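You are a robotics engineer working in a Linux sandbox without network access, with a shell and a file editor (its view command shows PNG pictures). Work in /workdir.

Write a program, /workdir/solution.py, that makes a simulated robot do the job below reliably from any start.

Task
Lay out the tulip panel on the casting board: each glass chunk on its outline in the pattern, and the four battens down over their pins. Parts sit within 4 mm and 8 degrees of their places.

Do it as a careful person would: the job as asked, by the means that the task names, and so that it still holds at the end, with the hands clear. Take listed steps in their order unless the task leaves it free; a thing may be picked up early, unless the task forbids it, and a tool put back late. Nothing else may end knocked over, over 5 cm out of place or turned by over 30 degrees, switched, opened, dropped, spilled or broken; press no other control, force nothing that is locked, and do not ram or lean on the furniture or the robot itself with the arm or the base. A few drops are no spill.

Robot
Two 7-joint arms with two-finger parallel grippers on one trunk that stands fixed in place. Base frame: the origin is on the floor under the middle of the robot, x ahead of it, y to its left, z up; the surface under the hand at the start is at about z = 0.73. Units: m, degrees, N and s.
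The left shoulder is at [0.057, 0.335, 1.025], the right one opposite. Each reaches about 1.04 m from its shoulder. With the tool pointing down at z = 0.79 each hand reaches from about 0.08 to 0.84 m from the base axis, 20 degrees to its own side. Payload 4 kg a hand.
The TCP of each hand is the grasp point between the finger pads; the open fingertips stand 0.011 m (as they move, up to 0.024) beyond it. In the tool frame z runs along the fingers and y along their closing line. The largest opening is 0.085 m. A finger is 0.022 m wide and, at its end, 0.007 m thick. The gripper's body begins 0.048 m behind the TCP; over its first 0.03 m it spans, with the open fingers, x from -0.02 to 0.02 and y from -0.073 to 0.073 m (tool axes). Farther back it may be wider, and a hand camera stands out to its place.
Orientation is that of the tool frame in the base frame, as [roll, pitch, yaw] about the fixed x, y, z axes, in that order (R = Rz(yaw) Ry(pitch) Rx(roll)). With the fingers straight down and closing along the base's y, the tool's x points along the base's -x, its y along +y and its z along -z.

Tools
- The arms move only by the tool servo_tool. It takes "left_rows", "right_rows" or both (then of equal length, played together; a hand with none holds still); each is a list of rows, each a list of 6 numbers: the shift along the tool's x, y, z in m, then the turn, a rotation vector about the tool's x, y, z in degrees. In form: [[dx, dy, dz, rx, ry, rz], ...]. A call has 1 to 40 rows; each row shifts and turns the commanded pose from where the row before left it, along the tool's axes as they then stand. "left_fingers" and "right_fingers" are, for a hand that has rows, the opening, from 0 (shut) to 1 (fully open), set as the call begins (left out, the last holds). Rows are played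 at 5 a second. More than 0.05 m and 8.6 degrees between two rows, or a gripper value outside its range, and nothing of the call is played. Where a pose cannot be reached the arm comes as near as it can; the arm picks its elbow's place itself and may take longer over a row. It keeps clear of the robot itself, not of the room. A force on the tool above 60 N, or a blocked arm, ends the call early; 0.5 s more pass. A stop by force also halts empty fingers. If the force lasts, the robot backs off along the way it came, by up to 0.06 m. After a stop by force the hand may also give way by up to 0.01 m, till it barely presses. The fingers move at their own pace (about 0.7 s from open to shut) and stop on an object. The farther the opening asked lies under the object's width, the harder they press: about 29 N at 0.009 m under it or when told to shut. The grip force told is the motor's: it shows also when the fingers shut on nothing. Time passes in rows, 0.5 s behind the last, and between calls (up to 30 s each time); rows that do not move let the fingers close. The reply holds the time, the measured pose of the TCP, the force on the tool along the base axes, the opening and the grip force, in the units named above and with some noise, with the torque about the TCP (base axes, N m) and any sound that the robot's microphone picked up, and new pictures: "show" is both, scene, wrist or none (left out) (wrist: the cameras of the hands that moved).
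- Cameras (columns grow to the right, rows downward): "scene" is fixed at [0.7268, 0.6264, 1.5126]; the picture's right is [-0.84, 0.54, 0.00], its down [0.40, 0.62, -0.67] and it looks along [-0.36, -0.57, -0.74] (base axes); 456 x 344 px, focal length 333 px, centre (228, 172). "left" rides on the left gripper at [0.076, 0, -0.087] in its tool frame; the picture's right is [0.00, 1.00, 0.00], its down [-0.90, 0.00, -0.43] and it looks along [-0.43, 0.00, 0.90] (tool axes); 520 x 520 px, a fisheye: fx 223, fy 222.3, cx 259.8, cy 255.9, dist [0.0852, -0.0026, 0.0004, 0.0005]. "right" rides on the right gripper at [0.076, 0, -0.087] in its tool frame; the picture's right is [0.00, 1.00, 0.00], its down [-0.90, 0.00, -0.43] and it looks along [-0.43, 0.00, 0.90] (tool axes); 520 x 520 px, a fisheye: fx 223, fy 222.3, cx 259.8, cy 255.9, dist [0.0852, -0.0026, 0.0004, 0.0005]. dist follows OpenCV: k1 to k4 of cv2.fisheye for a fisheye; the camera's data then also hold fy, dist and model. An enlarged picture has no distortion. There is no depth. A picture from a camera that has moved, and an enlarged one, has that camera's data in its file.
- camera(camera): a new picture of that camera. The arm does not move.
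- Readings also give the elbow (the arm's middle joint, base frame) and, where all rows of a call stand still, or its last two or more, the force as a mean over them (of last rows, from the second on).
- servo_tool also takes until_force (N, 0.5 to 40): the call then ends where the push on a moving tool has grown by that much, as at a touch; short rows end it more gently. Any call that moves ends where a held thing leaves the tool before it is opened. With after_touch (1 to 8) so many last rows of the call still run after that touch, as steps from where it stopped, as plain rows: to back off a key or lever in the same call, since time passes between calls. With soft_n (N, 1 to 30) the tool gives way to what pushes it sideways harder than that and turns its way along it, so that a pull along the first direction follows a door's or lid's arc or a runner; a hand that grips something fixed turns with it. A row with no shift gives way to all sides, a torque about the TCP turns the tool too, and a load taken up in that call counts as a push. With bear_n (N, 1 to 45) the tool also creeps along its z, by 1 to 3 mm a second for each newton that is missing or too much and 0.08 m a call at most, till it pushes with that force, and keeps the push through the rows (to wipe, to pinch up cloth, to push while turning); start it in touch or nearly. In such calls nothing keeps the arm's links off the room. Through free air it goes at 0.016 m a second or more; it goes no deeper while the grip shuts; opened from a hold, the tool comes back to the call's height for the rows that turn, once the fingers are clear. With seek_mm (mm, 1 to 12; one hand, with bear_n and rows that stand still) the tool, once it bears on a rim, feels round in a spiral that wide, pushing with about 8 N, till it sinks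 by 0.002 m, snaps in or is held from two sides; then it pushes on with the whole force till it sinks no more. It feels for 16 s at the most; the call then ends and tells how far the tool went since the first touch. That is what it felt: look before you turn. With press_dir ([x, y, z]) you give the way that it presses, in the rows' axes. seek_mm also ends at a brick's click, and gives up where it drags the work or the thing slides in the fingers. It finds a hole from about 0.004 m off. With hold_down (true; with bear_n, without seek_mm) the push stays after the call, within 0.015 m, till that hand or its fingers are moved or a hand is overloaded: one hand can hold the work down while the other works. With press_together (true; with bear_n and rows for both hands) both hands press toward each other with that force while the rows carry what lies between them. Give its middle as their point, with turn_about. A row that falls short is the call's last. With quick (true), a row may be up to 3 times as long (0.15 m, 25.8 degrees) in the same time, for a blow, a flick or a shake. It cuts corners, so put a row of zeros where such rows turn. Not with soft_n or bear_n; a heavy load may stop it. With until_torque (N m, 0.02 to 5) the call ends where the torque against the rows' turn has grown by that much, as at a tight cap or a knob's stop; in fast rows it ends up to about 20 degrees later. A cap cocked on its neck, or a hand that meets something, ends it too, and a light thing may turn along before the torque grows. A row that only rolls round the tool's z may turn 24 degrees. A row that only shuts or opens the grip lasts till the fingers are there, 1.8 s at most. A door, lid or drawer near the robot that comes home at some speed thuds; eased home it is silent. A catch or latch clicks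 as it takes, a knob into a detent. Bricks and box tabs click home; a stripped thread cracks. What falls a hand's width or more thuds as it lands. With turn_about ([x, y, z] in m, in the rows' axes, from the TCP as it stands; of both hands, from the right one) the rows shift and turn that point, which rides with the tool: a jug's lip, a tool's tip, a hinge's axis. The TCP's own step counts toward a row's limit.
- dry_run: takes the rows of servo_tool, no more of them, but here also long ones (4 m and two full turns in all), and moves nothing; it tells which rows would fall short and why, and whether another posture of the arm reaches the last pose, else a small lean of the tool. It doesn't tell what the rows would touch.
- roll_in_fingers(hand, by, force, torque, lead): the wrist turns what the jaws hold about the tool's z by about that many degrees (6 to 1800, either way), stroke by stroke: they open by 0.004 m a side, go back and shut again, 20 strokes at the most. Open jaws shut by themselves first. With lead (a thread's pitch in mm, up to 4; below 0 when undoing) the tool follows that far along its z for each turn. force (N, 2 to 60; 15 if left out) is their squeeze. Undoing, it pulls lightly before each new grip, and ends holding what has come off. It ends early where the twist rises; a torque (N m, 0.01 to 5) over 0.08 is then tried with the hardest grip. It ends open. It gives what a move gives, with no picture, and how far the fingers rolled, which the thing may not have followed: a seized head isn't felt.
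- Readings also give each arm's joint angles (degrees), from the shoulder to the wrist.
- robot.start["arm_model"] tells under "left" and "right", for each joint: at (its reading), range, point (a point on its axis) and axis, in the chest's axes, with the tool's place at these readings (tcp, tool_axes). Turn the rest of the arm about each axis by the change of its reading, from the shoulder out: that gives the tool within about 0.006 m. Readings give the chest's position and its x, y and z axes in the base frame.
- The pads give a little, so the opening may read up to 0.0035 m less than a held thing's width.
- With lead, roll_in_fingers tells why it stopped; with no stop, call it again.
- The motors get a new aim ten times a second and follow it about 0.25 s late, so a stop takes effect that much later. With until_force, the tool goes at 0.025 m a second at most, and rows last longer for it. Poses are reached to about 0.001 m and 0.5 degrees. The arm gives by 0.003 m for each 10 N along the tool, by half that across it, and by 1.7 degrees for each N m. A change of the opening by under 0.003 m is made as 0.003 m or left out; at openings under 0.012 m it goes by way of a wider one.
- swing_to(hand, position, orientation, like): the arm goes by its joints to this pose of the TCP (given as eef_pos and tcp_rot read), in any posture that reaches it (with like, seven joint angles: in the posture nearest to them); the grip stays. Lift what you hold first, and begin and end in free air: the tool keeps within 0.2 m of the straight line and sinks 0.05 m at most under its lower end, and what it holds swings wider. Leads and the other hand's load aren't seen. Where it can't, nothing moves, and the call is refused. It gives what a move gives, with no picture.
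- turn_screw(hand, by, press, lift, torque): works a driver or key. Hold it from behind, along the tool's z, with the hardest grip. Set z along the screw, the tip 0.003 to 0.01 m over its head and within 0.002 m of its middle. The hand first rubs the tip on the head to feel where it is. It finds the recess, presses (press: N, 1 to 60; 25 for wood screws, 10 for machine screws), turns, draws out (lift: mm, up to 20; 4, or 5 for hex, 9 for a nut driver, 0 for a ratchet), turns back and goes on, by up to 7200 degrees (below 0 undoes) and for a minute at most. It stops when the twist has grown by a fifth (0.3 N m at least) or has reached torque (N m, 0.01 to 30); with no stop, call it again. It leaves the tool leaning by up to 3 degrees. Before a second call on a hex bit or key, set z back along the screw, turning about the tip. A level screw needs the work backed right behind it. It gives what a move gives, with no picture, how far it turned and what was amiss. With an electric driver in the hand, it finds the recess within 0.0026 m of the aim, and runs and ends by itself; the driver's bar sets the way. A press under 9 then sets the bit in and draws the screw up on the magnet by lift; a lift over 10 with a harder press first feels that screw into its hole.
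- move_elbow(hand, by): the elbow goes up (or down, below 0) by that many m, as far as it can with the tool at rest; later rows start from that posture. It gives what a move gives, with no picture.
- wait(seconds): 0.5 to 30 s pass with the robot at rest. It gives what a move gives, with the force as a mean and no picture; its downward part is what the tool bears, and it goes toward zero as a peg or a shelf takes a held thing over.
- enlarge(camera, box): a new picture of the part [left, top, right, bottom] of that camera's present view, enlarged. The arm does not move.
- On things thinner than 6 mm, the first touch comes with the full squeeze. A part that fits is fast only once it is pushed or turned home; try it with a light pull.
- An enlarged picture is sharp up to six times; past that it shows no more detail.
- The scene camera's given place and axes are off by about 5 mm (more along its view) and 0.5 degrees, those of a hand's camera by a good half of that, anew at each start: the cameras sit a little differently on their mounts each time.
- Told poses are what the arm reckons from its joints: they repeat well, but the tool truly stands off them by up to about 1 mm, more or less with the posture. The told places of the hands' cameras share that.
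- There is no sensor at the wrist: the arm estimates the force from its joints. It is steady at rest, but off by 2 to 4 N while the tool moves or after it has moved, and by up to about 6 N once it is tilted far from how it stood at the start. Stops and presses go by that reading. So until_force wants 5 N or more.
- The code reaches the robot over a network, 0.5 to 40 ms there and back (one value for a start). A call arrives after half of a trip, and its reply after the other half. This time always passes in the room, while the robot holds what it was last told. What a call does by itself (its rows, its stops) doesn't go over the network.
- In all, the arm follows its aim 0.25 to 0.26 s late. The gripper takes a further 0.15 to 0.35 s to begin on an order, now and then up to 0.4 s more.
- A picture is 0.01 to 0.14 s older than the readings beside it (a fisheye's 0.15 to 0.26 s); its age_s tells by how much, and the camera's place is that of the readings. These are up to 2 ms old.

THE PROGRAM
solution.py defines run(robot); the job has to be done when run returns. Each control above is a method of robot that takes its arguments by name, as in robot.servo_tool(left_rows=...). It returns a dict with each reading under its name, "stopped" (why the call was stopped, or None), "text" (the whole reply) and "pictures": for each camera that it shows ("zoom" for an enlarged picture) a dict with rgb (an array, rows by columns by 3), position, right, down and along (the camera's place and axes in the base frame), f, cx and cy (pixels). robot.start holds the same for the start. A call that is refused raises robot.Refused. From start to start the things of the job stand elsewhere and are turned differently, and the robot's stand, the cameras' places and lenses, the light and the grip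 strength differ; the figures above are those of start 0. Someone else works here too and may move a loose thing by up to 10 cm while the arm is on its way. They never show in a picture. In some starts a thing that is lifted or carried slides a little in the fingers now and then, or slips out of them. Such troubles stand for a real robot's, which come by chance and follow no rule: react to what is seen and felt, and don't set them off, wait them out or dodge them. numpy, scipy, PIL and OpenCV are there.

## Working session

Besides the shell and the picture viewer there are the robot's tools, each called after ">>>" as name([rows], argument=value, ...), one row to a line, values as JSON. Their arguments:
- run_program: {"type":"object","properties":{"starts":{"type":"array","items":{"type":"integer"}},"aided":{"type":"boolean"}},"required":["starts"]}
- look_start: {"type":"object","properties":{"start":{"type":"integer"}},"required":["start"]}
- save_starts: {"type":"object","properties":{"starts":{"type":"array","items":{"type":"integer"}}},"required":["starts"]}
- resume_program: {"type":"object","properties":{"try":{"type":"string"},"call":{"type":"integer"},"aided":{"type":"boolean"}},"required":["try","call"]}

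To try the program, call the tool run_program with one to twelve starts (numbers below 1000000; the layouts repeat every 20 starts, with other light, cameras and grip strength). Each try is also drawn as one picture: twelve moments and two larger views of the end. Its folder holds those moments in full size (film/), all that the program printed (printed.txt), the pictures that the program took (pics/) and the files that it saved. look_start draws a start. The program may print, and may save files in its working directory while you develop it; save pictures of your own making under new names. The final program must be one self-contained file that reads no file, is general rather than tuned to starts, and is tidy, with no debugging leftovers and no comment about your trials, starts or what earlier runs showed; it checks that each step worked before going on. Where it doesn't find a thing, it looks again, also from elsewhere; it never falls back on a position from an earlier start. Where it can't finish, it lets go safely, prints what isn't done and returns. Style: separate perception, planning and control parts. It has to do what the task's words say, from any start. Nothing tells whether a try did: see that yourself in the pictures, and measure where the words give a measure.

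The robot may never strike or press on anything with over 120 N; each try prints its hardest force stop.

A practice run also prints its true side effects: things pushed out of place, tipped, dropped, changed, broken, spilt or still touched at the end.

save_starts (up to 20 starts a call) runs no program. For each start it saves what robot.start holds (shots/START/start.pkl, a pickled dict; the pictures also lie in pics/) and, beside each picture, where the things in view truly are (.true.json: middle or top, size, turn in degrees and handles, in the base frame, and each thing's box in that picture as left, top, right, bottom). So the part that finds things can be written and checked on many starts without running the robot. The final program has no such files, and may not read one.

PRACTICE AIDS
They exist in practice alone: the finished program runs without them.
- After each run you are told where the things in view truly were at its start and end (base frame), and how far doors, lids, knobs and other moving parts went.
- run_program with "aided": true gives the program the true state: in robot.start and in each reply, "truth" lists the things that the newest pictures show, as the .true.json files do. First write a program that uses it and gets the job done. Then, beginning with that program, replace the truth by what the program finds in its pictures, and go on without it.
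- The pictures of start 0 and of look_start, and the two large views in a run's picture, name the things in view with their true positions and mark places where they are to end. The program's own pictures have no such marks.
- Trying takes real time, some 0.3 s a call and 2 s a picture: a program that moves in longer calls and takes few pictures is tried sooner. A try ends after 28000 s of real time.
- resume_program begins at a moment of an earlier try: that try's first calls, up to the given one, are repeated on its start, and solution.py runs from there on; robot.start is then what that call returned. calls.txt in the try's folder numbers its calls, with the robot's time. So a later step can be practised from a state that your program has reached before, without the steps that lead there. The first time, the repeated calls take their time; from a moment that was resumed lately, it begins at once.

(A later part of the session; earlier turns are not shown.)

```bash
cd /workdir; cat src/c_parts.py src/c_plate.py
```

```text
# ---- What things are made of ----------------------------------------------------------

# Each material's hue (degrees), saturation and brightness, each with its spread; the spread of
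# the brightness is a factor. A material may look more than one way.
GLASS_HUES = {"red": -4, "orange": 27, "brown": 29, "yellow": 47, "green": 100, "teal": 179,
              "blue": -143, "purple": -90}
GLASS_BRIGHTNESS = {"orange": 0.5, "yellow": 0.5, "brown": 0.24}
PRINT_COLOURS = {"red": (193, 98, 113), "pink": (218, 154, 184), "orange": (223, 152, 97),
                 "blue": (89, 135, 210), "yellow": (224, 203, 107), "green": (127, 182, 113),
                 "teal": (90, 186, 195), "cream": (228, 225, 219), "brown": (164, 127, 102),
                 "purple": (160, 128, 212)}


def to_hsv(rgb):
    """Hue in degrees, and saturation and brightness from 0 to 1."""
    flat = np.asarray(rgb, np.float32).reshape(1, -1, 3) / 255
    return cv2.cvtColor(flat, cv2.COLOR_RGB2HSV).reshape(np.shape(rgb))


MATERIALS = [
    *((colour, hue, 3.5, saturation, spread, GLASS_BRIGHTNESS.get(colour, 0.31), 1.35)
      for colour, hue in GLASS_HUES.items() for saturation, spread in ((0.94, 0.07), (0.72, 0.14))),
    ("pink", -17, 8, 0.46, 0.08, 0.52, 1.4),
    ("cream", 43, 4, 0.25, 0.07, 0.52, 1.4),
    ("wood", 35, 2.5, 0.42, 0.10, 0.64, 1.3),
    ("wood", 37, 2.5, 0.78, 0.15, 0.28, 1.5),
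    ("grey", 0, 180, 0.01, 0.035, 0.6, 1.6),
    ("table", 148, 20, 0.23, 0.09, 0.35, 1.5),
    ("table", 135, 22, 0.5, 0.18, 0.14, 1.5),
    ("tray", 18, 10, 0.25, 0.12, 0.35, 1.35),
    ("tray", 28, 3.5, 0.55, 0.15, 0.24, 1.35),
]
COMMONNESS = {"grey": 2, "table": 4, "tray": 3}


def likelihood(shades, *material):
    """How well pixels, given as two chroma values and a brightness, suit a material."""
    hue, hue_spread, saturation, spread, brightness, factor = np.float32(material)
    a, b, seen = shades
    cos, sin = np.cos(np.radians(hue)), np.sin(np.radians(hue))
    noise = (0.006 + 0.004 / seen) ** 2
    along, across = noise + spread ** 2, noise + (saturation * np.radians(hue_spread)) ** 2
    miss = ((a * cos + b * sin - saturation) ** 2 / along + (b * cos - a * sin) ** 2 / across
            + (np.log(seen / brightness) / np.log(factor)) ** 2)
    return (1 + miss / 8) ** -5.5 / np.sqrt(along * across) / np.log(factor)


def material_maps(view):
    """For each material, how likely each pixel is to show it."""
    if "materials" not in view.cache:
        rgb = cv2.GaussianBlur(view.rgb / view.camera.white, (0, 0), 0.7)
        hue, saturation, brightness = np.moveaxis(to_hsv(rgb), -1, 0)
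        shades = np.array([*cv2.polarToCart(saturation, hue, angleInDegrees=True), brightness + 0.02])
        odds = {"other": np.full_like(hue, 0.15)}
        for name, *material in MATERIALS:
            odds[name] = odds.get(name, 0) + likelihood(shades, *material) * COMMONNESS.get(name, 1)
        for chunk in CHUNKS:
            outline = at_height(chunk.solid.outline * 1.25, -chunk.height / 2)
            printed = view.shadow(carry(view.board @ chunk.places[0], outline)) > 0
            ink = to_hsv(PRINT_COLOURS[chunk.colour])
            odds["other"][printed] += likelihood(shades[:, printed], ink[0], 3, ink[1], 0.06, ink[2], 1.2)
        # Glass seldom lies against wood or other glass, so those count little against it.
        plain = odds.pop("other") + odds.pop("grey") + odds.pop("table")
        tray = odds.pop("tray")
        rivals = sum(odds.values()) + tray
        maps = {name: own / (plain + own + 0.2 * (rivals - own)) for name, own in odds.items()}
        maps["wood"] *= np.clip(shades[2] / 0.65, 0, 1) ** 2 * odds["wood"] / (odds["wood"] + tray)
        view.cache["materials"] = maps
    return view.cache["materials"]


# ---- The parts ------------------------------------------------------------------------

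LEVELS = TABLE_Z + np.array([0, TRAY_HEIGHT, BOARD_HEIGHT])
MAP_STEP = 3 * MM
PLAINLY_THERE, THERE, RARITY = 0.55, 0.38, 0.05


def part_outline(kind, covers, lies, view):
    """The spots, outward ways and trust of the part's edges that this view should show."""
    eye = carry(inverse(lies), view.eye[None])[0]
    facing = (kind.solid.normals @ eye - kind.solid.offsets) / np.linalg.norm(eye)
    shown = np.clip(facing / 0.25, 0, 1)  # A face seen at a grazing angle is hard to make out.
    if kind.is_batten:  # Wood that looks upward is lit better, so all edges of the top show.
        shown *= np.clip(0.4 + 0.8 * kind.solid.normals @ lies[2, :3], 0.4, 1)
    points, ways, faces = kind.marks
    step = shown[faces[:, 0]] - shown[faces[:, 1]] * (faces[:, 0] != faces[:, 1])
    across = unit(np.cross(ways, points - eye)) * np.sign(step)[:, None] @ lies[:3, :3].T
    spots = carry(lies, points)
    used = np.flatnonzero(np.abs(step) > 0.3)
    used = used[view.shows(spots[used], covers)]
    spots, trust = spots[used], step[used] ** 2
    if not kind.is_batten:  # The line printed round a chunk's place confuses edges near it.
        behind = view.on_level(spots, view.board[2, 3])
        own = carry(inverse(view.board @ kind.places[0]), behind) * (1, 1, 0)
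        trust[kind.solid.distance(own[:, None]) < 2.5 * MM] *= 0.2
    return spots, across[used], trust


def part_edges(kind, covers, lies, view, reach):
    """A wide search for the part's edges goes by its material, a narrow one by its top's look."""
    if "shades" not in view.cache:
        rgb = cv2.GaussianBlur(view.rgb.astype(np.float32), (0, 0), 0.7)
        view.cache["shades"] = rgb - 0.6 * rgb.mean(2, keepdims=True)

    def likeness(pixels):
        top = view.project(carry(lies, kind.marks[0][::3] * 0.5) + UP * 6 * MM)
        unlike = sample(view.cache["shades"], pixels) - np.median(sample(view.cache["shades"], top), 0)
        return -1.6 * np.log(np.linalg.norm(unlike, axis=-1) + 10)

    shade = partial(sample, material_maps(view)[kind.colour]) if reach > FINE[0] else likeness
    return find_edges(view, *part_outline(kind, covers, lies, view), reach, shade)


def fit_part(kind, lies, views, covers, *how):
    return fit_pose(partial(part_edges, kind, covers), lies, kind.radius, views, *how)


def colour_match(kind, lies, views, covers):
    """How much more of the part's material lies just within its edges than just outside them."""
    total, count = 0, 5
    for view in views:
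        spots, across, trust = part_outline(kind, covers, lies, view)
        probes = spots[:, None] + np.array([[-4], [-2], [2], [4]]) * MM * across[:, None]
        material = sample(material_maps(view)[kind.colour], view.project(probes))
        total += trust @ material @ (0.5, 0.5, -0.5, -0.5)
        count += trust.sum()
    return total / count


def agreement(kind, lies, views, covers):
    """How well the pictures show the part at this pose: from 0 (not at all) to about 1."""
    totals, counts = np.zeros(2), np.array([4.0, 2.0])
    for view in views:
        edges, hits = checked_edges(partial(part_edges, kind, covers), lies, view)
        off_holes = carry(inverse(lies), edges.spots)[:, None, :2] - kind.holes[:, :2]
        on_hole = (np.linalg.norm(off_holes, axis=-1) < 1.1 * HOLE_RADIUS).any(1)
        totals += np.bincount(on_hole, hits, 2)
        counts += np.bincount(on_hole, edges.trust, 2)
    score = totals[0] / counts[0]
    score += 0.4 * (totals[1] - 0.4 * score * (counts[1] - 2)) / counts[1]  # Holes tell top from side.
    return score * np.clip(colour_match(kind, lies, views, covers) / 0.45, 0, 1)


def is_over(board, point):
    return BOARD.distance(carry(inverse(board), point[None]) * (1, 1, 0)) < MM


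def laid_flat(kind, lies, levels):
    """The part laid on its lowest face, on the nearest of the levels."""
    downward = kind.solid.normals @ lies[:3, :3].T
    face = downward[:, 2].argmin()
    heights = levels + kind.solid.offsets[face]
    height = heights[np.abs(heights - lies[2, 3]).argmin()]
    return shifted(turned(lies, np.cross(downward[face], -UP)), UP * (height - lies[2, 3]))


def settle(kind, lies, views, covers):
    """The part's likeliest pose near a rough one, with its score: flat, or else propped up."""
    levels = LEVELS[2:] if is_over(views[0].board, lies[:3, 3]) else LEVELS[:2]
    flat = fit_part(kind, laid_flat(kind, lies, levels), views, covers, FINE, LEVEL)
    free = fit_part(kind, lies, views, covers, np.r_[ROUGH, FINE[0], FINE], FREE)
    found = [(agreement(kind, flat, views, covers), flat)]
    flat = laid_flat(kind, free, levels)
    lifts = (carry(free, kind.solid.corners) - carry(flat, kind.solid.corners))[:, 2]
    if np.ptp(lifts) < 6 * MM and np.abs(lifts.mean()) < 5 * MM:
        flat = fit_part(kind, flat, views, covers, FINE[1:], LEVEL)
        found.append((agreement(kind, flat, views, covers), flat))
    else:
        drop = min(levels - lowest([(kind.solid, free)]), key=abs)
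        found.append((agreement(kind, free, views, covers) - RARITY * (1 + 2 * (abs(drop) > 4 * MM)),
                      shifted(free, UP * drop * (abs(drop) < 4 * MM))))
    score, lies = max(found, key=lambda item: item[0])
    in_sight = sum(view.shows(carry(lies, kind.marks[0])).mean() for view in views)
    return score * min(in_sight, 1) - RARITY * (1 - np.cos(kind.tilt(lies))), lies


def slide_in_hand(kind, view):
    """How far a held batten has slid along its length, in its own frame, if that shows plainly."""
    (_, lies), = view.load
    fitted = fit_part(kind, lies, [view], (), np.r_[FINE[0], FINE], SLIDING, lies[:3, :3])
    return (inverse(lies) @ fitted)[:3, 3] * (agreement(kind, fitted, [view], ()) > THERE, 0, 0)


def material_from_above(kind, views, grid, covers):
    """A map of how likely the cells of a level grid are to be of the part's material."""
    total, count = np.zeros((2, *grid.shape[:2]), np.float32)
    for view in views:
        pixels = view.project(grid)
        clear = sample(view.clear, pixels)
        total += sample(material_maps(view)[kind.colour], pixels) * clear
        count += clear
    for solid, lies in covers:
        corners = (carry(lies, solid.corners) - grid[0, 0])[:, :2] / MAP_STEP
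        hull = cv2.convexHull(np.round(corners).astype(np.int32))
        cv2.polylines(cv2.fillConvexPoly(total, hull, 0), [hull], True, 0, 3)
    return total / (count + 0.7)


def part_guesses(kind, views, low, high, floor, covers):
    """Rough poses: where a map of the part's material looks like one of its footprints."""
    grid = level_grid(low, high, MAP_STEP, floor + 11 * MM)
    seen = material_from_above(kind, views, grid, covers)
    dense = cv2.blur(seen, (5, 5))
    if dense.max() < 0.2:
        return []
    half = int(kind.radius / MAP_STEP) + 5
    left, top, width, height = cv2.boundingRect(np.uint8(dense > 0.55 * dense.max()))
    grid = grid[top:top + height, left:left + width]
    seen = np.pad(seen, half)[top:top + height + 2 * half, left:left + width + 2 * half]
    guesses = []
    for rest in kind.rests:
        found = []
        for yaw in np.arange(0, 180 if kind.is_batten else 360, 3 if kind.is_batten else 12) * DEG:
            lies = pose(rotvec=UP * yaw) @ rest
            corners = carry(lies, kind.solid.corners)[:, :2] / MAP_STEP + half
            inside = np.zeros((2 * half + 1,) * 2, np.float32)
            hull = cv2.convexHull(np.round(corners * 8).astype(np.int32))
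            cv2.fillConvexPoly(inside, hull, 1, shift=3)
            ring = cv2.dilate(inside, np.ones((9, 9))) - cv2.dilate(inside, np.ones((3, 3)))
            match = cv2.matchTemplate(seen, inside / inside.sum() - ring / ring.sum(), cv2.TM_CCORR)
            for _ in range(3):
                row, column = np.unravel_index(match.argmax(), match.shape)
                found.append((match[row, column], shifted(lies, [*grid[row, column, :2], floor])))
                match[max(0, row - 10):row + 11, max(0, column - 10):column + 11] = -1
        guesses += distinct(kind, found, 20 * MM, 60 * DEG)
    return [lies for match, lies in guesses if match > 0.1]


def distinct(kind, scored, distance, angle):
    """The (score, pose) pairs, best first, without those that are near a better one."""
    kept = []
    for value, lies in sorted(scored, key=lambda item: -item[0]):
        if all(np.linalg.norm(lies[:3, 3] - other[:3, 3]) > distance
               or kind.apart(lies, other)[1] > angle for _, other in kept):
            kept.append((value, lies))
        if len(kept) == 6:
            break
    return kept


def find_part(kind, views, low, high, covers):
    """The part's likeliest pose within the bounds, with its score; it may lie on other parts."""
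    found = [(0, None)]
    for floor in LEVELS[1] - 2 * MM, LEVELS[2] + 14 * MM:
        if max(score for score, _ in found) < PLAINLY_THERE:
            rough = [fit_part(kind, lies, views, covers, ROUGH, UNTILTED)
                     for lies in part_guesses(kind, views, low, high, floor, covers)]
            rough = [(colour_match(kind, lies, views, covers), lies) for lies in rough]
            found += [settle(kind, lies, views, covers)
                      for match, lies in distinct(kind, rough, 3 * MM, 10 * DEG) if match > 0.15]
    return max(found, key=lambda item: item[0])


# ---- The casting board ----------------------------------------------------------------

WORK_AREA = np.array([(0.12, -0.80), (0.95, 0.70)])
NEAR_TRACK, WIDE_TRACK = np.array([5, 3, 2, 1.2]) * MM, np.array([12, 8, 4, 2, 1.2, 1.2]) * MM


def search_board(view):
    """The rough pose of the board, from matching its print in all turns, and how well it fits."""
    step = 4 * MM

    def features(rgb):
        rgb = cv2.GaussianBlur(rgb.astype(np.float32), (0, 0), 1.0) + 10
        total = rgb.sum(2)
        return np.dstack([(rgb[..., 0] - rgb[..., 1]) / total, (rgb[..., 2] - rgb[..., 1]) / total,
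                          0.08 * np.log(total)])

    grid = level_grid(*WORK_AREA, step, TABLE_Z + BOARD_HEIGHT)
    seen = features(sample(view.rgb, view.project(grid)))
    half = 30
    best = (-1.0, None)
    for yaw in np.arange(0, 360, 5) * DEG:
        drawn = np.full((2 * half + 1, 2 * half + 1, 3), 222, np.uint8)
        for colour, outline in OUTLINES.items():
            corners = carry(pose(rotvec=UP * yaw), at_height(outline, 0))[:, :2] * MM / step + half
            cv2.fillConvexPoly(drawn, np.round(corners * 16).astype(np.int32),
                               PRINT_COLOURS[colour], cv2.LINE_AA, 4)
        match = cv2.matchTemplate(seen, features(drawn)[3:-3, 3:-3], cv2.TM_CCOEFF_NORMED)
        row, column = np.unravel_index(match.argmax(), match.shape)
        if match[row, column] > best[0]:
            best = (match[row, column], pose(grid[row + half - 3, column + half - 3], UP * yaw))
    return best[1], best[0]


def board_marks():
    """Points on the printed lines and on the rim of the board, with their outward normals."""
    printed = [along_polygon(np.array(o) * MM, 5 * MM, 3.5 * MM) for o in OUTLINES.values()]
    rim = along_polygon(BOARD.outline - np.sign(BOARD.outline) * BOARD_BEVEL, 5 * MM, 8 * MM)
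    points, normals = (at_height(np.vstack([m[k] for m in printed + [rim]]), 0) for k in (0, 1))
    return points, normals, np.arange(len(points)) >= len(points) - len(rim[0])


MARK_POINTS, MARK_NORMALS, MARK_ON_RIM = board_marks()


def board_edges(riders, covers, board, view, reach):
    """The board's print, its far rims, and the edges of its riders: (kind, pose on the board) pairs."""
    solids, covers = [(kind.solid, board @ lies) for kind, lies in riders], [*covers, *view.load]
    spots, normals = carry(board, MARK_POINTS), MARK_NORMALS @ board[:3, :3].T
    rays = unit(spots - view.eye)
    usable = view.shows(spots, [*solids, *covers, *pins(board)]) & (rays[:, 2] < -0.45)
    across = unit(np.cross(rays, np.cross(UP, normals)))
    on_far_rim = MARK_ON_RIM & ((rays * normals).sum(1) > 0)

    def brightness(pixels):
        return 2 * np.log(sample(view.rgb, pixels).max(-1) + np.float32(20))

    found = [find_edges(view, spots[used], across[used], np.ones(used.sum()), reach, brightness, is_line)
             for used, is_line in ((usable & ~MARK_ON_RIM, True), (usable & on_far_rim, False))]
    for i, (kind, lies) in enumerate(riders):
        edges = part_edges(kind, [*solids[:i], *solids[i + 1:], *covers], board @ lies, view, reach)
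        found.append(edges._replace(trust=0.3 * edges.trust))
    return Edges(*map(np.concatenate, zip(*found)))


def track_board(board, views, riders, covers, reaches, freedom=LEVEL):
    """The board's pose, from a guess that is within the first reach; or None."""
    edges_of = partial(board_edges, riders, covers)
    board = fit_pose(edges_of, board, 0.1, views, reaches, freedom)
    checks = [checked_edges(edges_of, board, view) for view in views]
    is_seen = all(hits.sum() > 0.4 * (edges.trust.sum() + 10) for edges, hits in checks)
    return board if is_seen else None


def paper_white(view, board):
    """The colour of the bare paper in this view, scaled to a mean of 1."""
    spots = carry(board, along_polygon(rectangle(0.226, 0.176), 5 * MM)[0] @ np.eye(2, 3))
    colours = sample(view.rgb, view.project(spots[view.shows(spots)])).astype(float)
    white = np.median(colours / np.maximum(colours.mean(1, keepdims=True), 1), axis=0)
    return white / white.mean()


def fit_mount(views, boards):
    """The camera's error on its mount and the board's pose, from sightings in several postures.

    Gives None if the sightings don't agree.
    """
    in_camera = np.array([inverse(view.pose) @ board for view, board in zip(views, boards)])
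    told = np.array([view.told for view in views])

    def unpack(x):
        board = pose([*boards[0][:2, 3] + x[6:8] * MM, TABLE_Z + BOARD_HEIGHT + x[8] * MM],
                     UP * (yaw_of(boards[0]) + x[9] * DEG))
        return pose(x[:3] * MM, x[3:6] * DEG), board

    def misses(x):
        mount, board = unpack(x)
        error = inverse(told @ mount) @ board @ inverse(in_camera)
        return np.r_[error[:, :3, 3].ravel() / (0.4 * MM), rotvec_of(error).ravel() / (0.1 * DEG),
                     x[:3] / 3, x[3:6] / 0.4, x[8] / 0.7]

    fit = least_squares(misses, np.zeros(10), loss="soft_l1", f_scale=2)
    return unpack(fit.x) if np.abs(fit.fun).max() < 8 else None
```

```bash
cd /workdir; cat src/c_track.py src/d_motion.py
```

```text
# ---- What is known of the table -------------------------------------------------------

@dataclass(eq=False)
class Part:
    """One of the panel's parts, where it was last known to lie, and whether it still does."""
    kind: Kind
    lies: np.ndarray = None
    is_there: bool = False
    tries: int = 0
    passed_over: int = 0

    @property
    def centre(self):
        return self.lies[:3, 3]


class Bench:
    """The board's pose and the parts' poses, kept up to date from pictures."""

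    def __init__(self):
        self.board = pose()
        # Long parts are looked for first, since a piece of one may pass for a shorter part.
        self.parts = [Part(kind) for kind in BATTENS[::-1] + CHUNKS for _ in kind.places]
        self.level_spots = []  # Poses on the floor, off the board, where a part has lain flat.

    def present(self, but=None):
        return [part for part in self.parts if part.is_there and part is not but]

    def others(self, part):
        return [(other.kind.solid, other.lies) for other in self.present(part)]

    def homes(self, kind):
        return np.array([self.board @ place @ turn for place in kind.places for turn in kind.symmetries])

    def is_home(self, part, distance, angle):
        return part.is_there and any(part.kind.is_near(part.lies, self.board @ place, distance, angle)
                                     for place in part.kind.places)

    def sight_board(self, guess, views, reaches, freedom=LEVEL, unsure=None):
        """The board's pose near a guess, or None. The parts on it help, but for the unsure one."""
        riders = [(part.kind, inverse(self.board) @ part.lies) for part in self.present(unsure)
                  if is_over(self.board, part.centre)]
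        covers = [(unsure.kind.solid, unsure.lies)] if unsure and unsure.is_there else []
        for view in views:
            view.board = guess
        return track_board(guess, views, riders, covers, reaches, freedom) if views else None

    def move_board(self, board):
        """Take a new pose of the board; what lies on it has moved with it."""
        for part in self.parts:
            if part.lies is not None and is_over(self.board, part.centre):
                part.lies = board @ inverse(self.board) @ part.lies
        self.board = board

    def shows_board_unmoved(self, view):
        board = self.sight_board(self.board, [view], NEAR_TRACK)
        return board is not None and np.linalg.norm(
            carry(board, PIN_FEET) - carry(self.board, PIN_FEET), axis=1).max() < 3 * MM

    def shows_unmoved(self, part, view):
        covers = self.others(part)
        lies = fit_part(part.kind, part.lies, [view], covers, FINE, LEVEL)
        return (part.kind.is_near(lies, part.lies, 3 * MM, 6 * DEG)
                and agreement(part.kind, lies, [view], covers) > THERE)

    def locate(self, part, views, centre, reach):
        """Look for the part within reach of the centre, and take its likeliest pose; gives its score."""
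        covers = self.others(part)
        found = [find_part(part.kind, views, centre[:2] - reach, centre[:2] + reach, covers)]
        if part.lies is not None and np.linalg.norm(part.centre - centre) < reach:
            found.append(settle(part.kind, part.lies, views, covers))
        score, lies = max(found, key=lambda item: item[0])
        self._take(part, score, lies)
        return score

    def revise(self, views, centre, reach, but=None):
        """Measure the parts near the centre anew, and look round for those that have moved."""
        near = [part for part in self.present(but) if np.linalg.norm(part.centre - centre) < reach]
        for part in near:
            self._take(part, *settle(part.kind, part.lies, views, self.others(part)))
        for part in near:
            if not part.is_there:
                self.locate(part, views, part.centre, 0.1 + part.kind.radius)

    def _take(self, part, score, lies):
        part.is_there = score > THERE
        if part.is_there:
            part.lies = lies
            spot = pose(part.centre - UP * part.kind.height / 2, UP * yaw_of(lies))
            is_new = all(np.linalg.norm((spot - old)[:3, 3]) > 15 * MM for old in self.level_spots)
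            if is_new and part.kind.tilt(lies) < DEG and not is_over(self.board, part.centre):
                self.level_spots.append(spot)


# ======================================================================================
# Planning
# ======================================================================================

# ---- Ways for the arms ----------------------------------------------------------------

POINTING_DOWN = pose(rotvec=(0, np.pi, 0))
EASY_POSTURE = np.array([0, 25, 0, 90, 0, 65, 0]) * DEG
JOINT_MARGINS = np.array([5, 5, 5, 5, 5, 5, 6]) * DEG
LEAST_ELBOW_BEND, MOST_ELBOW_SWING = 22 * DEG, 85 * DEG


def heading_and_lean(tool):
    """Split a tool's orientation into a turn about the vertical and a lean that turns with it."""
    turn = Rotation.from_matrix((tool @ POINTING_DOWN.T)[:3, :3])
    heading = wrapped(2 * np.arctan2(*turn.as_quat()[2:]))
    return heading, (Rotation.from_rotvec(-UP * heading) * turn).as_rotvec()


def route(start, goal, step=35 * MM, long_way=False):
    """The tool's poses, row by row, on a straight way. A part that is level at both ends stays so."""
    (heading, lean), (goal_heading, goal_lean) = heading_and_lean(start), heading_and_lean(goal)
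    twist = wrapped(goal_heading - heading)
    if long_way:
        twist -= np.copysign(2 * np.pi, twist)
    shift = goal[:3, 3] - start[:3, 3]
    turn = abs(twist) + np.linalg.norm(goal_lean - lean)
    count = int(max(np.linalg.norm(shift) / step, turn / (8 * DEG))) + 1
    share = np.arange(1, count + 1)[:, None] / count
    return (pose(start[:3, 3] + share * shift, UP * (heading + share * twist))
            @ pose(rotvec=lean + share * (goal_lean - lean)) @ POINTING_DOWN)


def route_by(start, *legs):
    """The tool's poses along straight legs, each given as (goal, length of a row)."""
    starts = [start, *(goal for goal, _ in legs)]
    return np.concatenate([route(begin, *leg) for begin, leg in zip(starts, legs)])


def viewpoint(chain, target, heading, distance):
    """A tool pose in the arm's reach from which its camera looks straight at the target; or None.

    The tool is upright and has the given heading, as nearly as the arm allows.
    """
    sideways = unit(np.cross(UP, target - chain.shoulder))
    for lean, twist in product((0, 14, -14, 28, -28), (0, 25, -25)):
        tool = pose(rotvec=sideways * lean * DEG) @ pose(rotvec=UP * (heading + twist * DEG))
        tool = tool @ POINTING_DOWN
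        tool = shifted(tool, target - carry(tool @ CAMERA_ON_TOOL, UP[None] * distance)[0])
        if chain.posture_for(tool) is not None:
            return tool
    return None


class Chain:
    """An arm's joints, for foreseeing what the robot's controller will do with them."""

    def __init__(self, model, chest):
        self.modelled_at = np.radians(model["at"])
        self.points = carry(chest, np.array(model["point"]))
        self.axes = unit(np.array(model["axis"])) @ chest[:3, :3].T
        self.tool = chest @ frame(model["tcp"], *model["tool_axes"][:2])
        self.least, self.most = np.radians(model["range"]).T + [JOINT_MARGINS, -JOINT_MARGINS]
        self.least[3] = LEAST_ELBOW_BEND
        self.shoulder, elbow, wrist = self.points[1:6:2]
        self.hand_length = np.linalg.norm(self.tool[:3, 3] - wrist)
        self.arm_length = np.linalg.norm(elbow - self.shoulder) + np.linalg.norm(wrist - elbow)
        self.easy_tool = self.forward(EASY_POSTURE)[0]

    def forward(self, joints):
        """The tool's pose and its Jacobian."""
        turns = pose(rotvec=self.axes * (joints - self.modelled_at)[:, None])
        turns[:, :3, 3] = self.points - np.einsum("nij,nj->ni", turns[:, :3, :3], self.points)
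        links = np.array(list(accumulate(turns, np.matmul)))
        tool = links[-1] @ self.tool
        axes = np.einsum("nij,nj->ni", links[:, :3, :3], self.axes)
        points = np.einsum("nij,nj->ni", links[:, :3, :3], self.points) + links[:, :3, 3]
        return tool, np.hstack([np.cross(axes, tool[:3, 3] - points), axes]).T

    def follow(self, joints, path):
        """The posture after the path, by least joint motion; None where a joint would run out."""
        least, most = np.minimum(self.least, joints - DEG), np.maximum(self.most, joints + DEG)
        for goal in [*path, path[-1], path[-1]]:
            tool, jacobian = self.forward(joints)
            error = np.r_[goal[:3, 3] - tool[:3, 3], rotvec_of(goal @ inverse(tool))]
            joints = joints + np.linalg.pinv(jacobian) @ error
            if (joints < least).any() or (joints > most).any():
                return None
        return joints if np.linalg.norm(error) < 2 * MM else None

    def way_to(self, joints, start, goal):
        """The path that strains the arm least, turning either way round, and the posture after it."""
        best = (np.inf, None, None)
        for long_way in (False, True):
            path = route(start, goal, long_way=long_way)
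            ends = self.follow(joints, path) if len(path) * 2 * DEG < best[0] else None
            if ends is not None and abs(ends[2]) < MOST_ELBOW_SWING:
                strain = len(path) * 2 * DEG + abs(ends[2]) + 0.2 * abs(ends[6])
                best = min(best, (strain, path, ends), key=lambda way: way[0])
        return best[1:]

    def may_reach(self, tools):
        """A quick test of the wrist's distance alone."""
        wrists = tools[..., :3, 3] - self.hand_length * tools[..., :3, 2]
        distance = np.linalg.norm(wrists - self.shoulder, axis=-1)
        return (distance > 0.3 * self.arm_length) & (distance < 0.98 * self.arm_length)

    def posture_for(self, *goals):
        """An easy posture at the last of the tool poses, by way of the others; or None."""
        joints = EASY_POSTURE if self.may_reach(np.array(goals)).all() else None
        for start, goal in zip([self.easy_tool, *goals], goals):
            if joints is not None:
                joints = self.way_to(joints, start, goal)[1]
        return joints
```

```bash
cd /workdir; cat src/e_plan.py
```

```text
# ---- Ways to hold a part --------------------------------------------------------------

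WIDEST_HOLD = 50 * MM
GRIP_DEPTHS = np.array([6, 8, 10, 13, 16, 20]) * MM
LEAST_PATCH, FULL_PATCH = 60 * MM ** 2, 280 * MM ** 2


def overlap(a, b):
    """The area that two convex sets of plane points share, and its corners."""
    area, corners = cv2.intersectConvexConvex(*(cv2.convexHull(np.float32(p / MM)) for p in (a, b)))
    return (area * MM ** 2, corners[:, 0] * MM) if area > 1 else (0.0, np.zeros((1, 2)))


def holds_from(kind, faces, tool):
    """Holds on two opposite faces with the tool turned this way: (pose, width, cost) each."""
    solid = kind.solid
    width = solid.offsets[faces].sum()
    on_face = np.abs(solid.corners @ solid.normals[faces].T - solid.offsets[faces]) < 1e-6
    area, common = overlap(*(solid.corners[on] @ tool[:3, [0, 2]] for on in on_face.T))
    if area < LEAST_PATCH:
        return
    pad = rectangle(PAD_WIDTH, PAD_LENGTH) - (0, PAD_LENGTH / 2)
    across = solid.offsets[faces] @ (0.5, -0.5)
    for along in np.arange(-7, 8) * max(kind.radius / 10, 4 * MM):
        first_touch = overlap(common, rectangle(PAD_WIDTH, 1) + (along, 0))[1][:, 1].min()
        for tip in first_touch + GRIP_DEPTHS:
            area, patch = overlap(common, pad + (along, tip))
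            if area > LEAST_PATCH:
                lever = np.linalg.norm(patch.mean(0)) / (0.5 * kind.radius)
                cost = 3 * max(0, 1 - area / FULL_PATCH) ** 2 + lever ** 2
                yield tool @ pose((along, across, tip - tip_reach(width))), width, cost


@cache
def holds_of(kind):
    """All sound holds on a part: the tool's poses in its frame, the widths and the costs."""
    normals, found = kind.solid.normals, []
    pairs = [list(faces) for faces in permutations(range(len(normals)), 2)
             if normals[faces[0]] @ normals[faces[1]] < -0.999
             and kind.solid.offsets[list(faces)].sum() < WIDEST_HOLD]
    for faces in pairs:
        closing = normals[faces[0]] - normals[faces[1]]
        square_on = kind.lengthwise if 0 in faces else UP
        for pitch in np.arange(0, 360, 15) * DEG:
            tool = frame((0, 0, 0), np.cross(closing, square_on), closing) @ pose(rotvec=(0, pitch, 0))
            found += holds_from(kind, faces, tool)
    holds, widths, costs = map(np.array, zip(*found))
    roomy = gap([(PALM, holds)], [(kind.solid, pose())]) > 5 * MM
    return holds[roomy], widths[roomy], costs[roomy]


# ---- Moves ----------------------------------------------------------------------------

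SLAB = box((-2000, 2000), (-2000, 2000), (-100, 0))
LEAST_SPARE, MOST_SPARE = 1.25 * MM, 7 * MM
MOST_LEAN = 52 * DEG
HOVER = 72 * MM
STAND_OFF = 140 * MM
MEETING_PLACE = np.array([0.45, 0, TABLE_Z + 0.11])


@dataclass
class Grip:
    """A hand's hold on a part, and how far its fingers open round it."""
    hand: str
    hold: np.ndarray
    width: float
    opening: float


@dataclass
class Move:
    """How a part is taken and put down; `meeting` is its pose if it changes hands on the way."""
    take: Grip
    put: Grip
    goal: np.ndarray
    meeting: np.ndarray = None


def backed(tools, distance):
    return tools @ pose((0, 0, -distance))


def strain(chain, tools):
    """What it costs an arm to lean and to stretch to these tool poses."""
    lean = np.arccos(np.clip(-tools[..., 2, 2], -1, 1))
    far = np.linalg.norm(tools[..., :2, 3] - chain.shoulder[:2], axis=-1)
    return np.where((lean < MOST_LEAN) & chain.may_reach(tools), (lean / (25 * DEG)) ** 2 + far, np.inf)


def crowding(room, least, ample):
    return np.where(room > least, np.maximum(0, 1 - room / ample) ** 2, np.inf)


def ranked(costs, most):
    """The indices of the least of the finite costs, the least first."""
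    order = np.argsort(costs, axis=None)[:min(np.isfinite(costs).sum(), most)]
    return np.array(np.unravel_index(order, costs.shape))


def cheapest(costs, surcharge, build, batch_size=250, most=4000):
    """What `build` makes of the cheapest option that it accepts; None if it accepts none.

    Options are indices into `costs`. The `surcharge` is dear to work out, so it is asked for in
    batches and only as long as an option may still win.
    """
    options = ranked(costs, most)
    least, best = np.inf, None
    for first in range(0, options.shape[1], batch_size):
        batch = tuple(options[:, first:first + batch_size])
        if costs[batch][0] >= least:
            break
        totals = costs[batch] + surcharge(*batch)
        for i in np.argsort(totals):
            built = build(*(index[i] for index in batch)) if totals[i] < least else None
            if built is not None:
                least, best = totals[i], built
    return best


class Planner:
    """Plans the moves of one part among the other parts, which are (solid, pose) pairs."""

    def __init__(self, kind, parts, board, chains):
        self.kind, self.board, self.chains = kind, board, chains
        self.parts, self.things = parts, parts + pins(board)
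        self.holds, self.widths, self.costs = holds_of(kind)
        self.out_of_reach = set()

    def free(self, goals, margin, things=()):
        """Those of the goals at which the part would be clear of the others and of these things."""
        room = gap([(self.kind.solid, goals)], [*self.parts, *things])
        return goals[np.broadcast_to(room > margin, len(goals))]

    def parking(self, spots, near, rests):
        """Free poses for the part, lying in one of these ways on the few spots nearest to a point."""
        turns = pose(rotvec=np.arange(0, 360, 30)[:, None] * DEG * UP)
        goals = [spot @ turn @ rest for spot in sorted(spots, key=lambda spot: np.linalg.norm(
            spot[:3, 3] - near)) for turn in turns for rest in rests]
        return self.free(np.reshape(goals, (-1, 4, 4)), 12 * MM, [(BOARD, self.board)])[:48]

    def floors(self, lies=None):
        """What may be under the fingers. A tilted part lies across an edge, which it bridges."""
        under = pose(UP * (TABLE_Z + TRAY_HEIGHT))
        if lies is not None:
            normals = self.kind.solid.normals @ lies[:3, :3].T
            face = normals[:, 2].argmin()
            if normals[face, 2] > -np.cos(4 * DEG):
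                side = np.cross(normals[face], UP)
                under = frame(lies[:3, 3] + normals[face] * self.kind.solid.offsets[face],
                              side, np.cross(side, normals[face]))
        return [(SLAB, pose(UP * TABLE_Z)), (SLAB, under), (BOARD, self.board)]

    def fit_in(self, tools, widths, floors, least):
        """What the lack of room round and under the hand costs, and the room round it."""
        spots = tools[..., :3, 3].reshape(-1, 3)
        near = [(solid, lies) for solid, lies in self.things
                if solid.distance(carry(inverse(lies), spots)) < 0.1]
        room = gap(gripper(tools, widths), near)
        spare = np.clip(room / 2, LEAST_SPARE, MOST_SPARE)
        above = gap(gripper(tools, widths) + gripper(tools, widths + 2 * spare, ()), floors)
        return (8 * crowding(room, least, 6 * MM) + 1.5 * crowding(above, 2 * MM, 5.5 * MM)), room

    def taking(self, lies, index):
        """The cost of taking the part by these holds, and how far the fingers open for that."""
        widths = self.widths[index]
        cost, room = self.fit_in(lies @ self.holds[index], widths, self.floors(lies), MM)
        return (cost + 3 * crowding(room, MM, 14 * MM),
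                widths + 2 * np.clip(room / 2, LEAST_SPARE, MOST_SPARE))

    def putting(self, tools, widths):
        """The cost of letting the part go at these tool poses, and how far the fingers open."""
        cost, room = self.fit_in(tools, widths, self.floors(), 0)
        return cost, widths + 2 * np.clip(room / 2 - 2 * MM, LEAST_SPARE, 4 * MM)

    def grip_to_take(self, hand, lies, index):
        return Grip(hand, self.holds[index], self.widths[index], float(self.taking(lies, index)[1]))

    def grip_to_put(self, hand, goal, index):
        hold, width = self.holds[index], self.widths[index]
        return Grip(hand, hold, width, float(self.putting(goal @ hold, width)[1]))

    def reaches(self, hand, *stops):
        """Whether the arm gets to each of the (tool pose, distance) stops from that far back."""
        for tool, distance in stops:
            key = (hand, distance, *(tool[:3, :3] * 10).round().ravel(), *(tool[:3, 3] * 20).round())
            if (key in self.out_of_reach
                    or self.chains[hand].posture_for(backed(tool, distance), tool,
                                                     shifted(tool, UP * HOVER)) is None):
                self.out_of_reach.add(key)
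                return False
        return True

    def move(self, lies, goals):
        """The best move of the part from where it lies to one of the goals; or None."""
        move = self.one_handed(lies, goals)
        if move is None and self.kind.tilt(lies) > 30 * DEG:
            return self.two_handed(lies, goals)
        return move

    def one_handed(self, lies, goals):
        """The best move that one hand can make alone; or None."""
        turns = 0.1 * angle_between(lies, goals)[:, None]
        costs = np.array([self.costs + turns + strain(self.chains[hand], lies @ self.holds)
                          + strain(self.chains[hand], goals[:, None] @ self.holds) for hand in HANDS])

        def surcharge(_, goal, index):
            return (self.taking(lies, index)[0]
                    + self.putting(goals[goal] @ self.holds[index], self.widths[index])[0])

        def build(side, goal, index):
            hand, goal, hold = HANDS[side], goals[goal], self.holds[index]
            if self.reaches(hand, (lies @ hold, HOVER), (goal @ hold, 0)):
                return Move(self.grip_to_take(hand, lies, index), self.grip_to_put(hand, goal, index), goal)
            return None

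        return cheapest(costs, surcharge, build)

    def putting_down(self, grip, goals):
        """The best move of a part that is already held to one of the goals; or None."""
        tools = goals @ grip.hold

        def surcharge(goal):
            return self.putting(tools[goal], np.full(len(goal), grip.width))[0]

        def build(goal):
            put = replace(grip, opening=float(self.putting(tools[goal], grip.width)[1]))
            return Move(grip, put, goals[goal]) if self.reaches(grip.hand, (tools[goal], 0)) else None

        return cheapest(strain(self.chains[grip.hand], tools), surcharge, build)

    def two_handed(self, lies, goals):
        """The best move in which the part is turned over by changing hands in the air; or None."""
        for giver, taker in sorted((HANDS, HANDS[::-1]), key=lambda hands: np.linalg.norm(
                self.chains[hands[0]].shoulder - lies[:3, 3])):
            taking = self.costs + strain(self.chains[giver], lies @ self.holds)
            putting = self.costs + strain(self.chains[taker], goals[:, None] @ self.holds)
            (first,), (goal, second) = ranked(taking, 1500), ranked(putting, 1500)
            if len(first) and len(second):
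                costs = np.add.outer(
                    taking[first] + self.taking(lies, first)[0], putting[goal, second]
                    + self.putting(goals[goal] @ self.holds[second], self.widths[second])[0])
                move = self._hand_over(lies, (giver, first), (taker, second), goals[goal], costs)
                if move is not None:
                    return move
        return None

    def _hand_over(self, lies, giving, taking, goals, costs):
        """The cheapest pair of the two hands' holds in which they keep clear of each other."""
        (giver, first), (taker, second) = giving, taking
        a, b = self.holds[first, None], self.holds[None, second]
        lengthwise = np.cross(a[..., :3, 1], b[..., :3, 1])
        apart, wrists_apart = (((backed(a, back)[..., :3, 3] - backed(b, back)[..., :3, 3])
                                * lengthwise).sum(-1) for back in (0, 0.1))
        promising = (np.abs(apart) > PAD_WIDTH + 4 * MM) & (wrists_apart * np.sign(apart) > 40 * MM)

        def hand(index):
            return gripper(self.holds[index], self.widths[index] + 2 * MOST_SPARE)

        def surcharge(i, j):
            return 3 * crowding(gap(hand(first[i]), hand(second[j])), 3 * MM, 8 * MM)

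        def build(i, j):
            take, put = self.holds[first[i]], self.holds[second[j]]
            if self.reaches(giver, (lies @ take, HOVER)) and self.reaches(taker, (goals[j] @ put, 0)):
                for meeting in meetings(lies, take, put, giver):
                    if (self.reaches(giver, (meeting @ take, STAND_OFF))
                            and self.reaches(taker, (meeting @ put, STAND_OFF))):
                        return Move(self.grip_to_take(giver, lies, first[i]),
                                    self.grip_to_put(taker, goals[j], second[j]), goals[j], meeting)
            return None

        return cheapest(np.where(promising, costs, np.inf), surcharge, build, most=20000)


def meetings(lies, take, put, giver):
    """Poses of a part in the air at which the two hands lean alike, each from its own side."""
    held = frame((0, 0, 0), take[:3, 2] - put[:3, 2], take[:3, 2] + put[:3, 2])
    inward = -1 if giver == "left" else 1
    for share, angle in product((0.4, 0.7, 1), np.array([0, 30, -30, 60, -60]) * DEG):
        place = MEETING_PLACE + (1 - share) * (lies[:3, 3] - MEETING_PLACE) * (1, 1, 0)
        yield frame(place, (np.sin(angle), inward * np.cos(angle), 0), -UP) @ inverse(held)
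```

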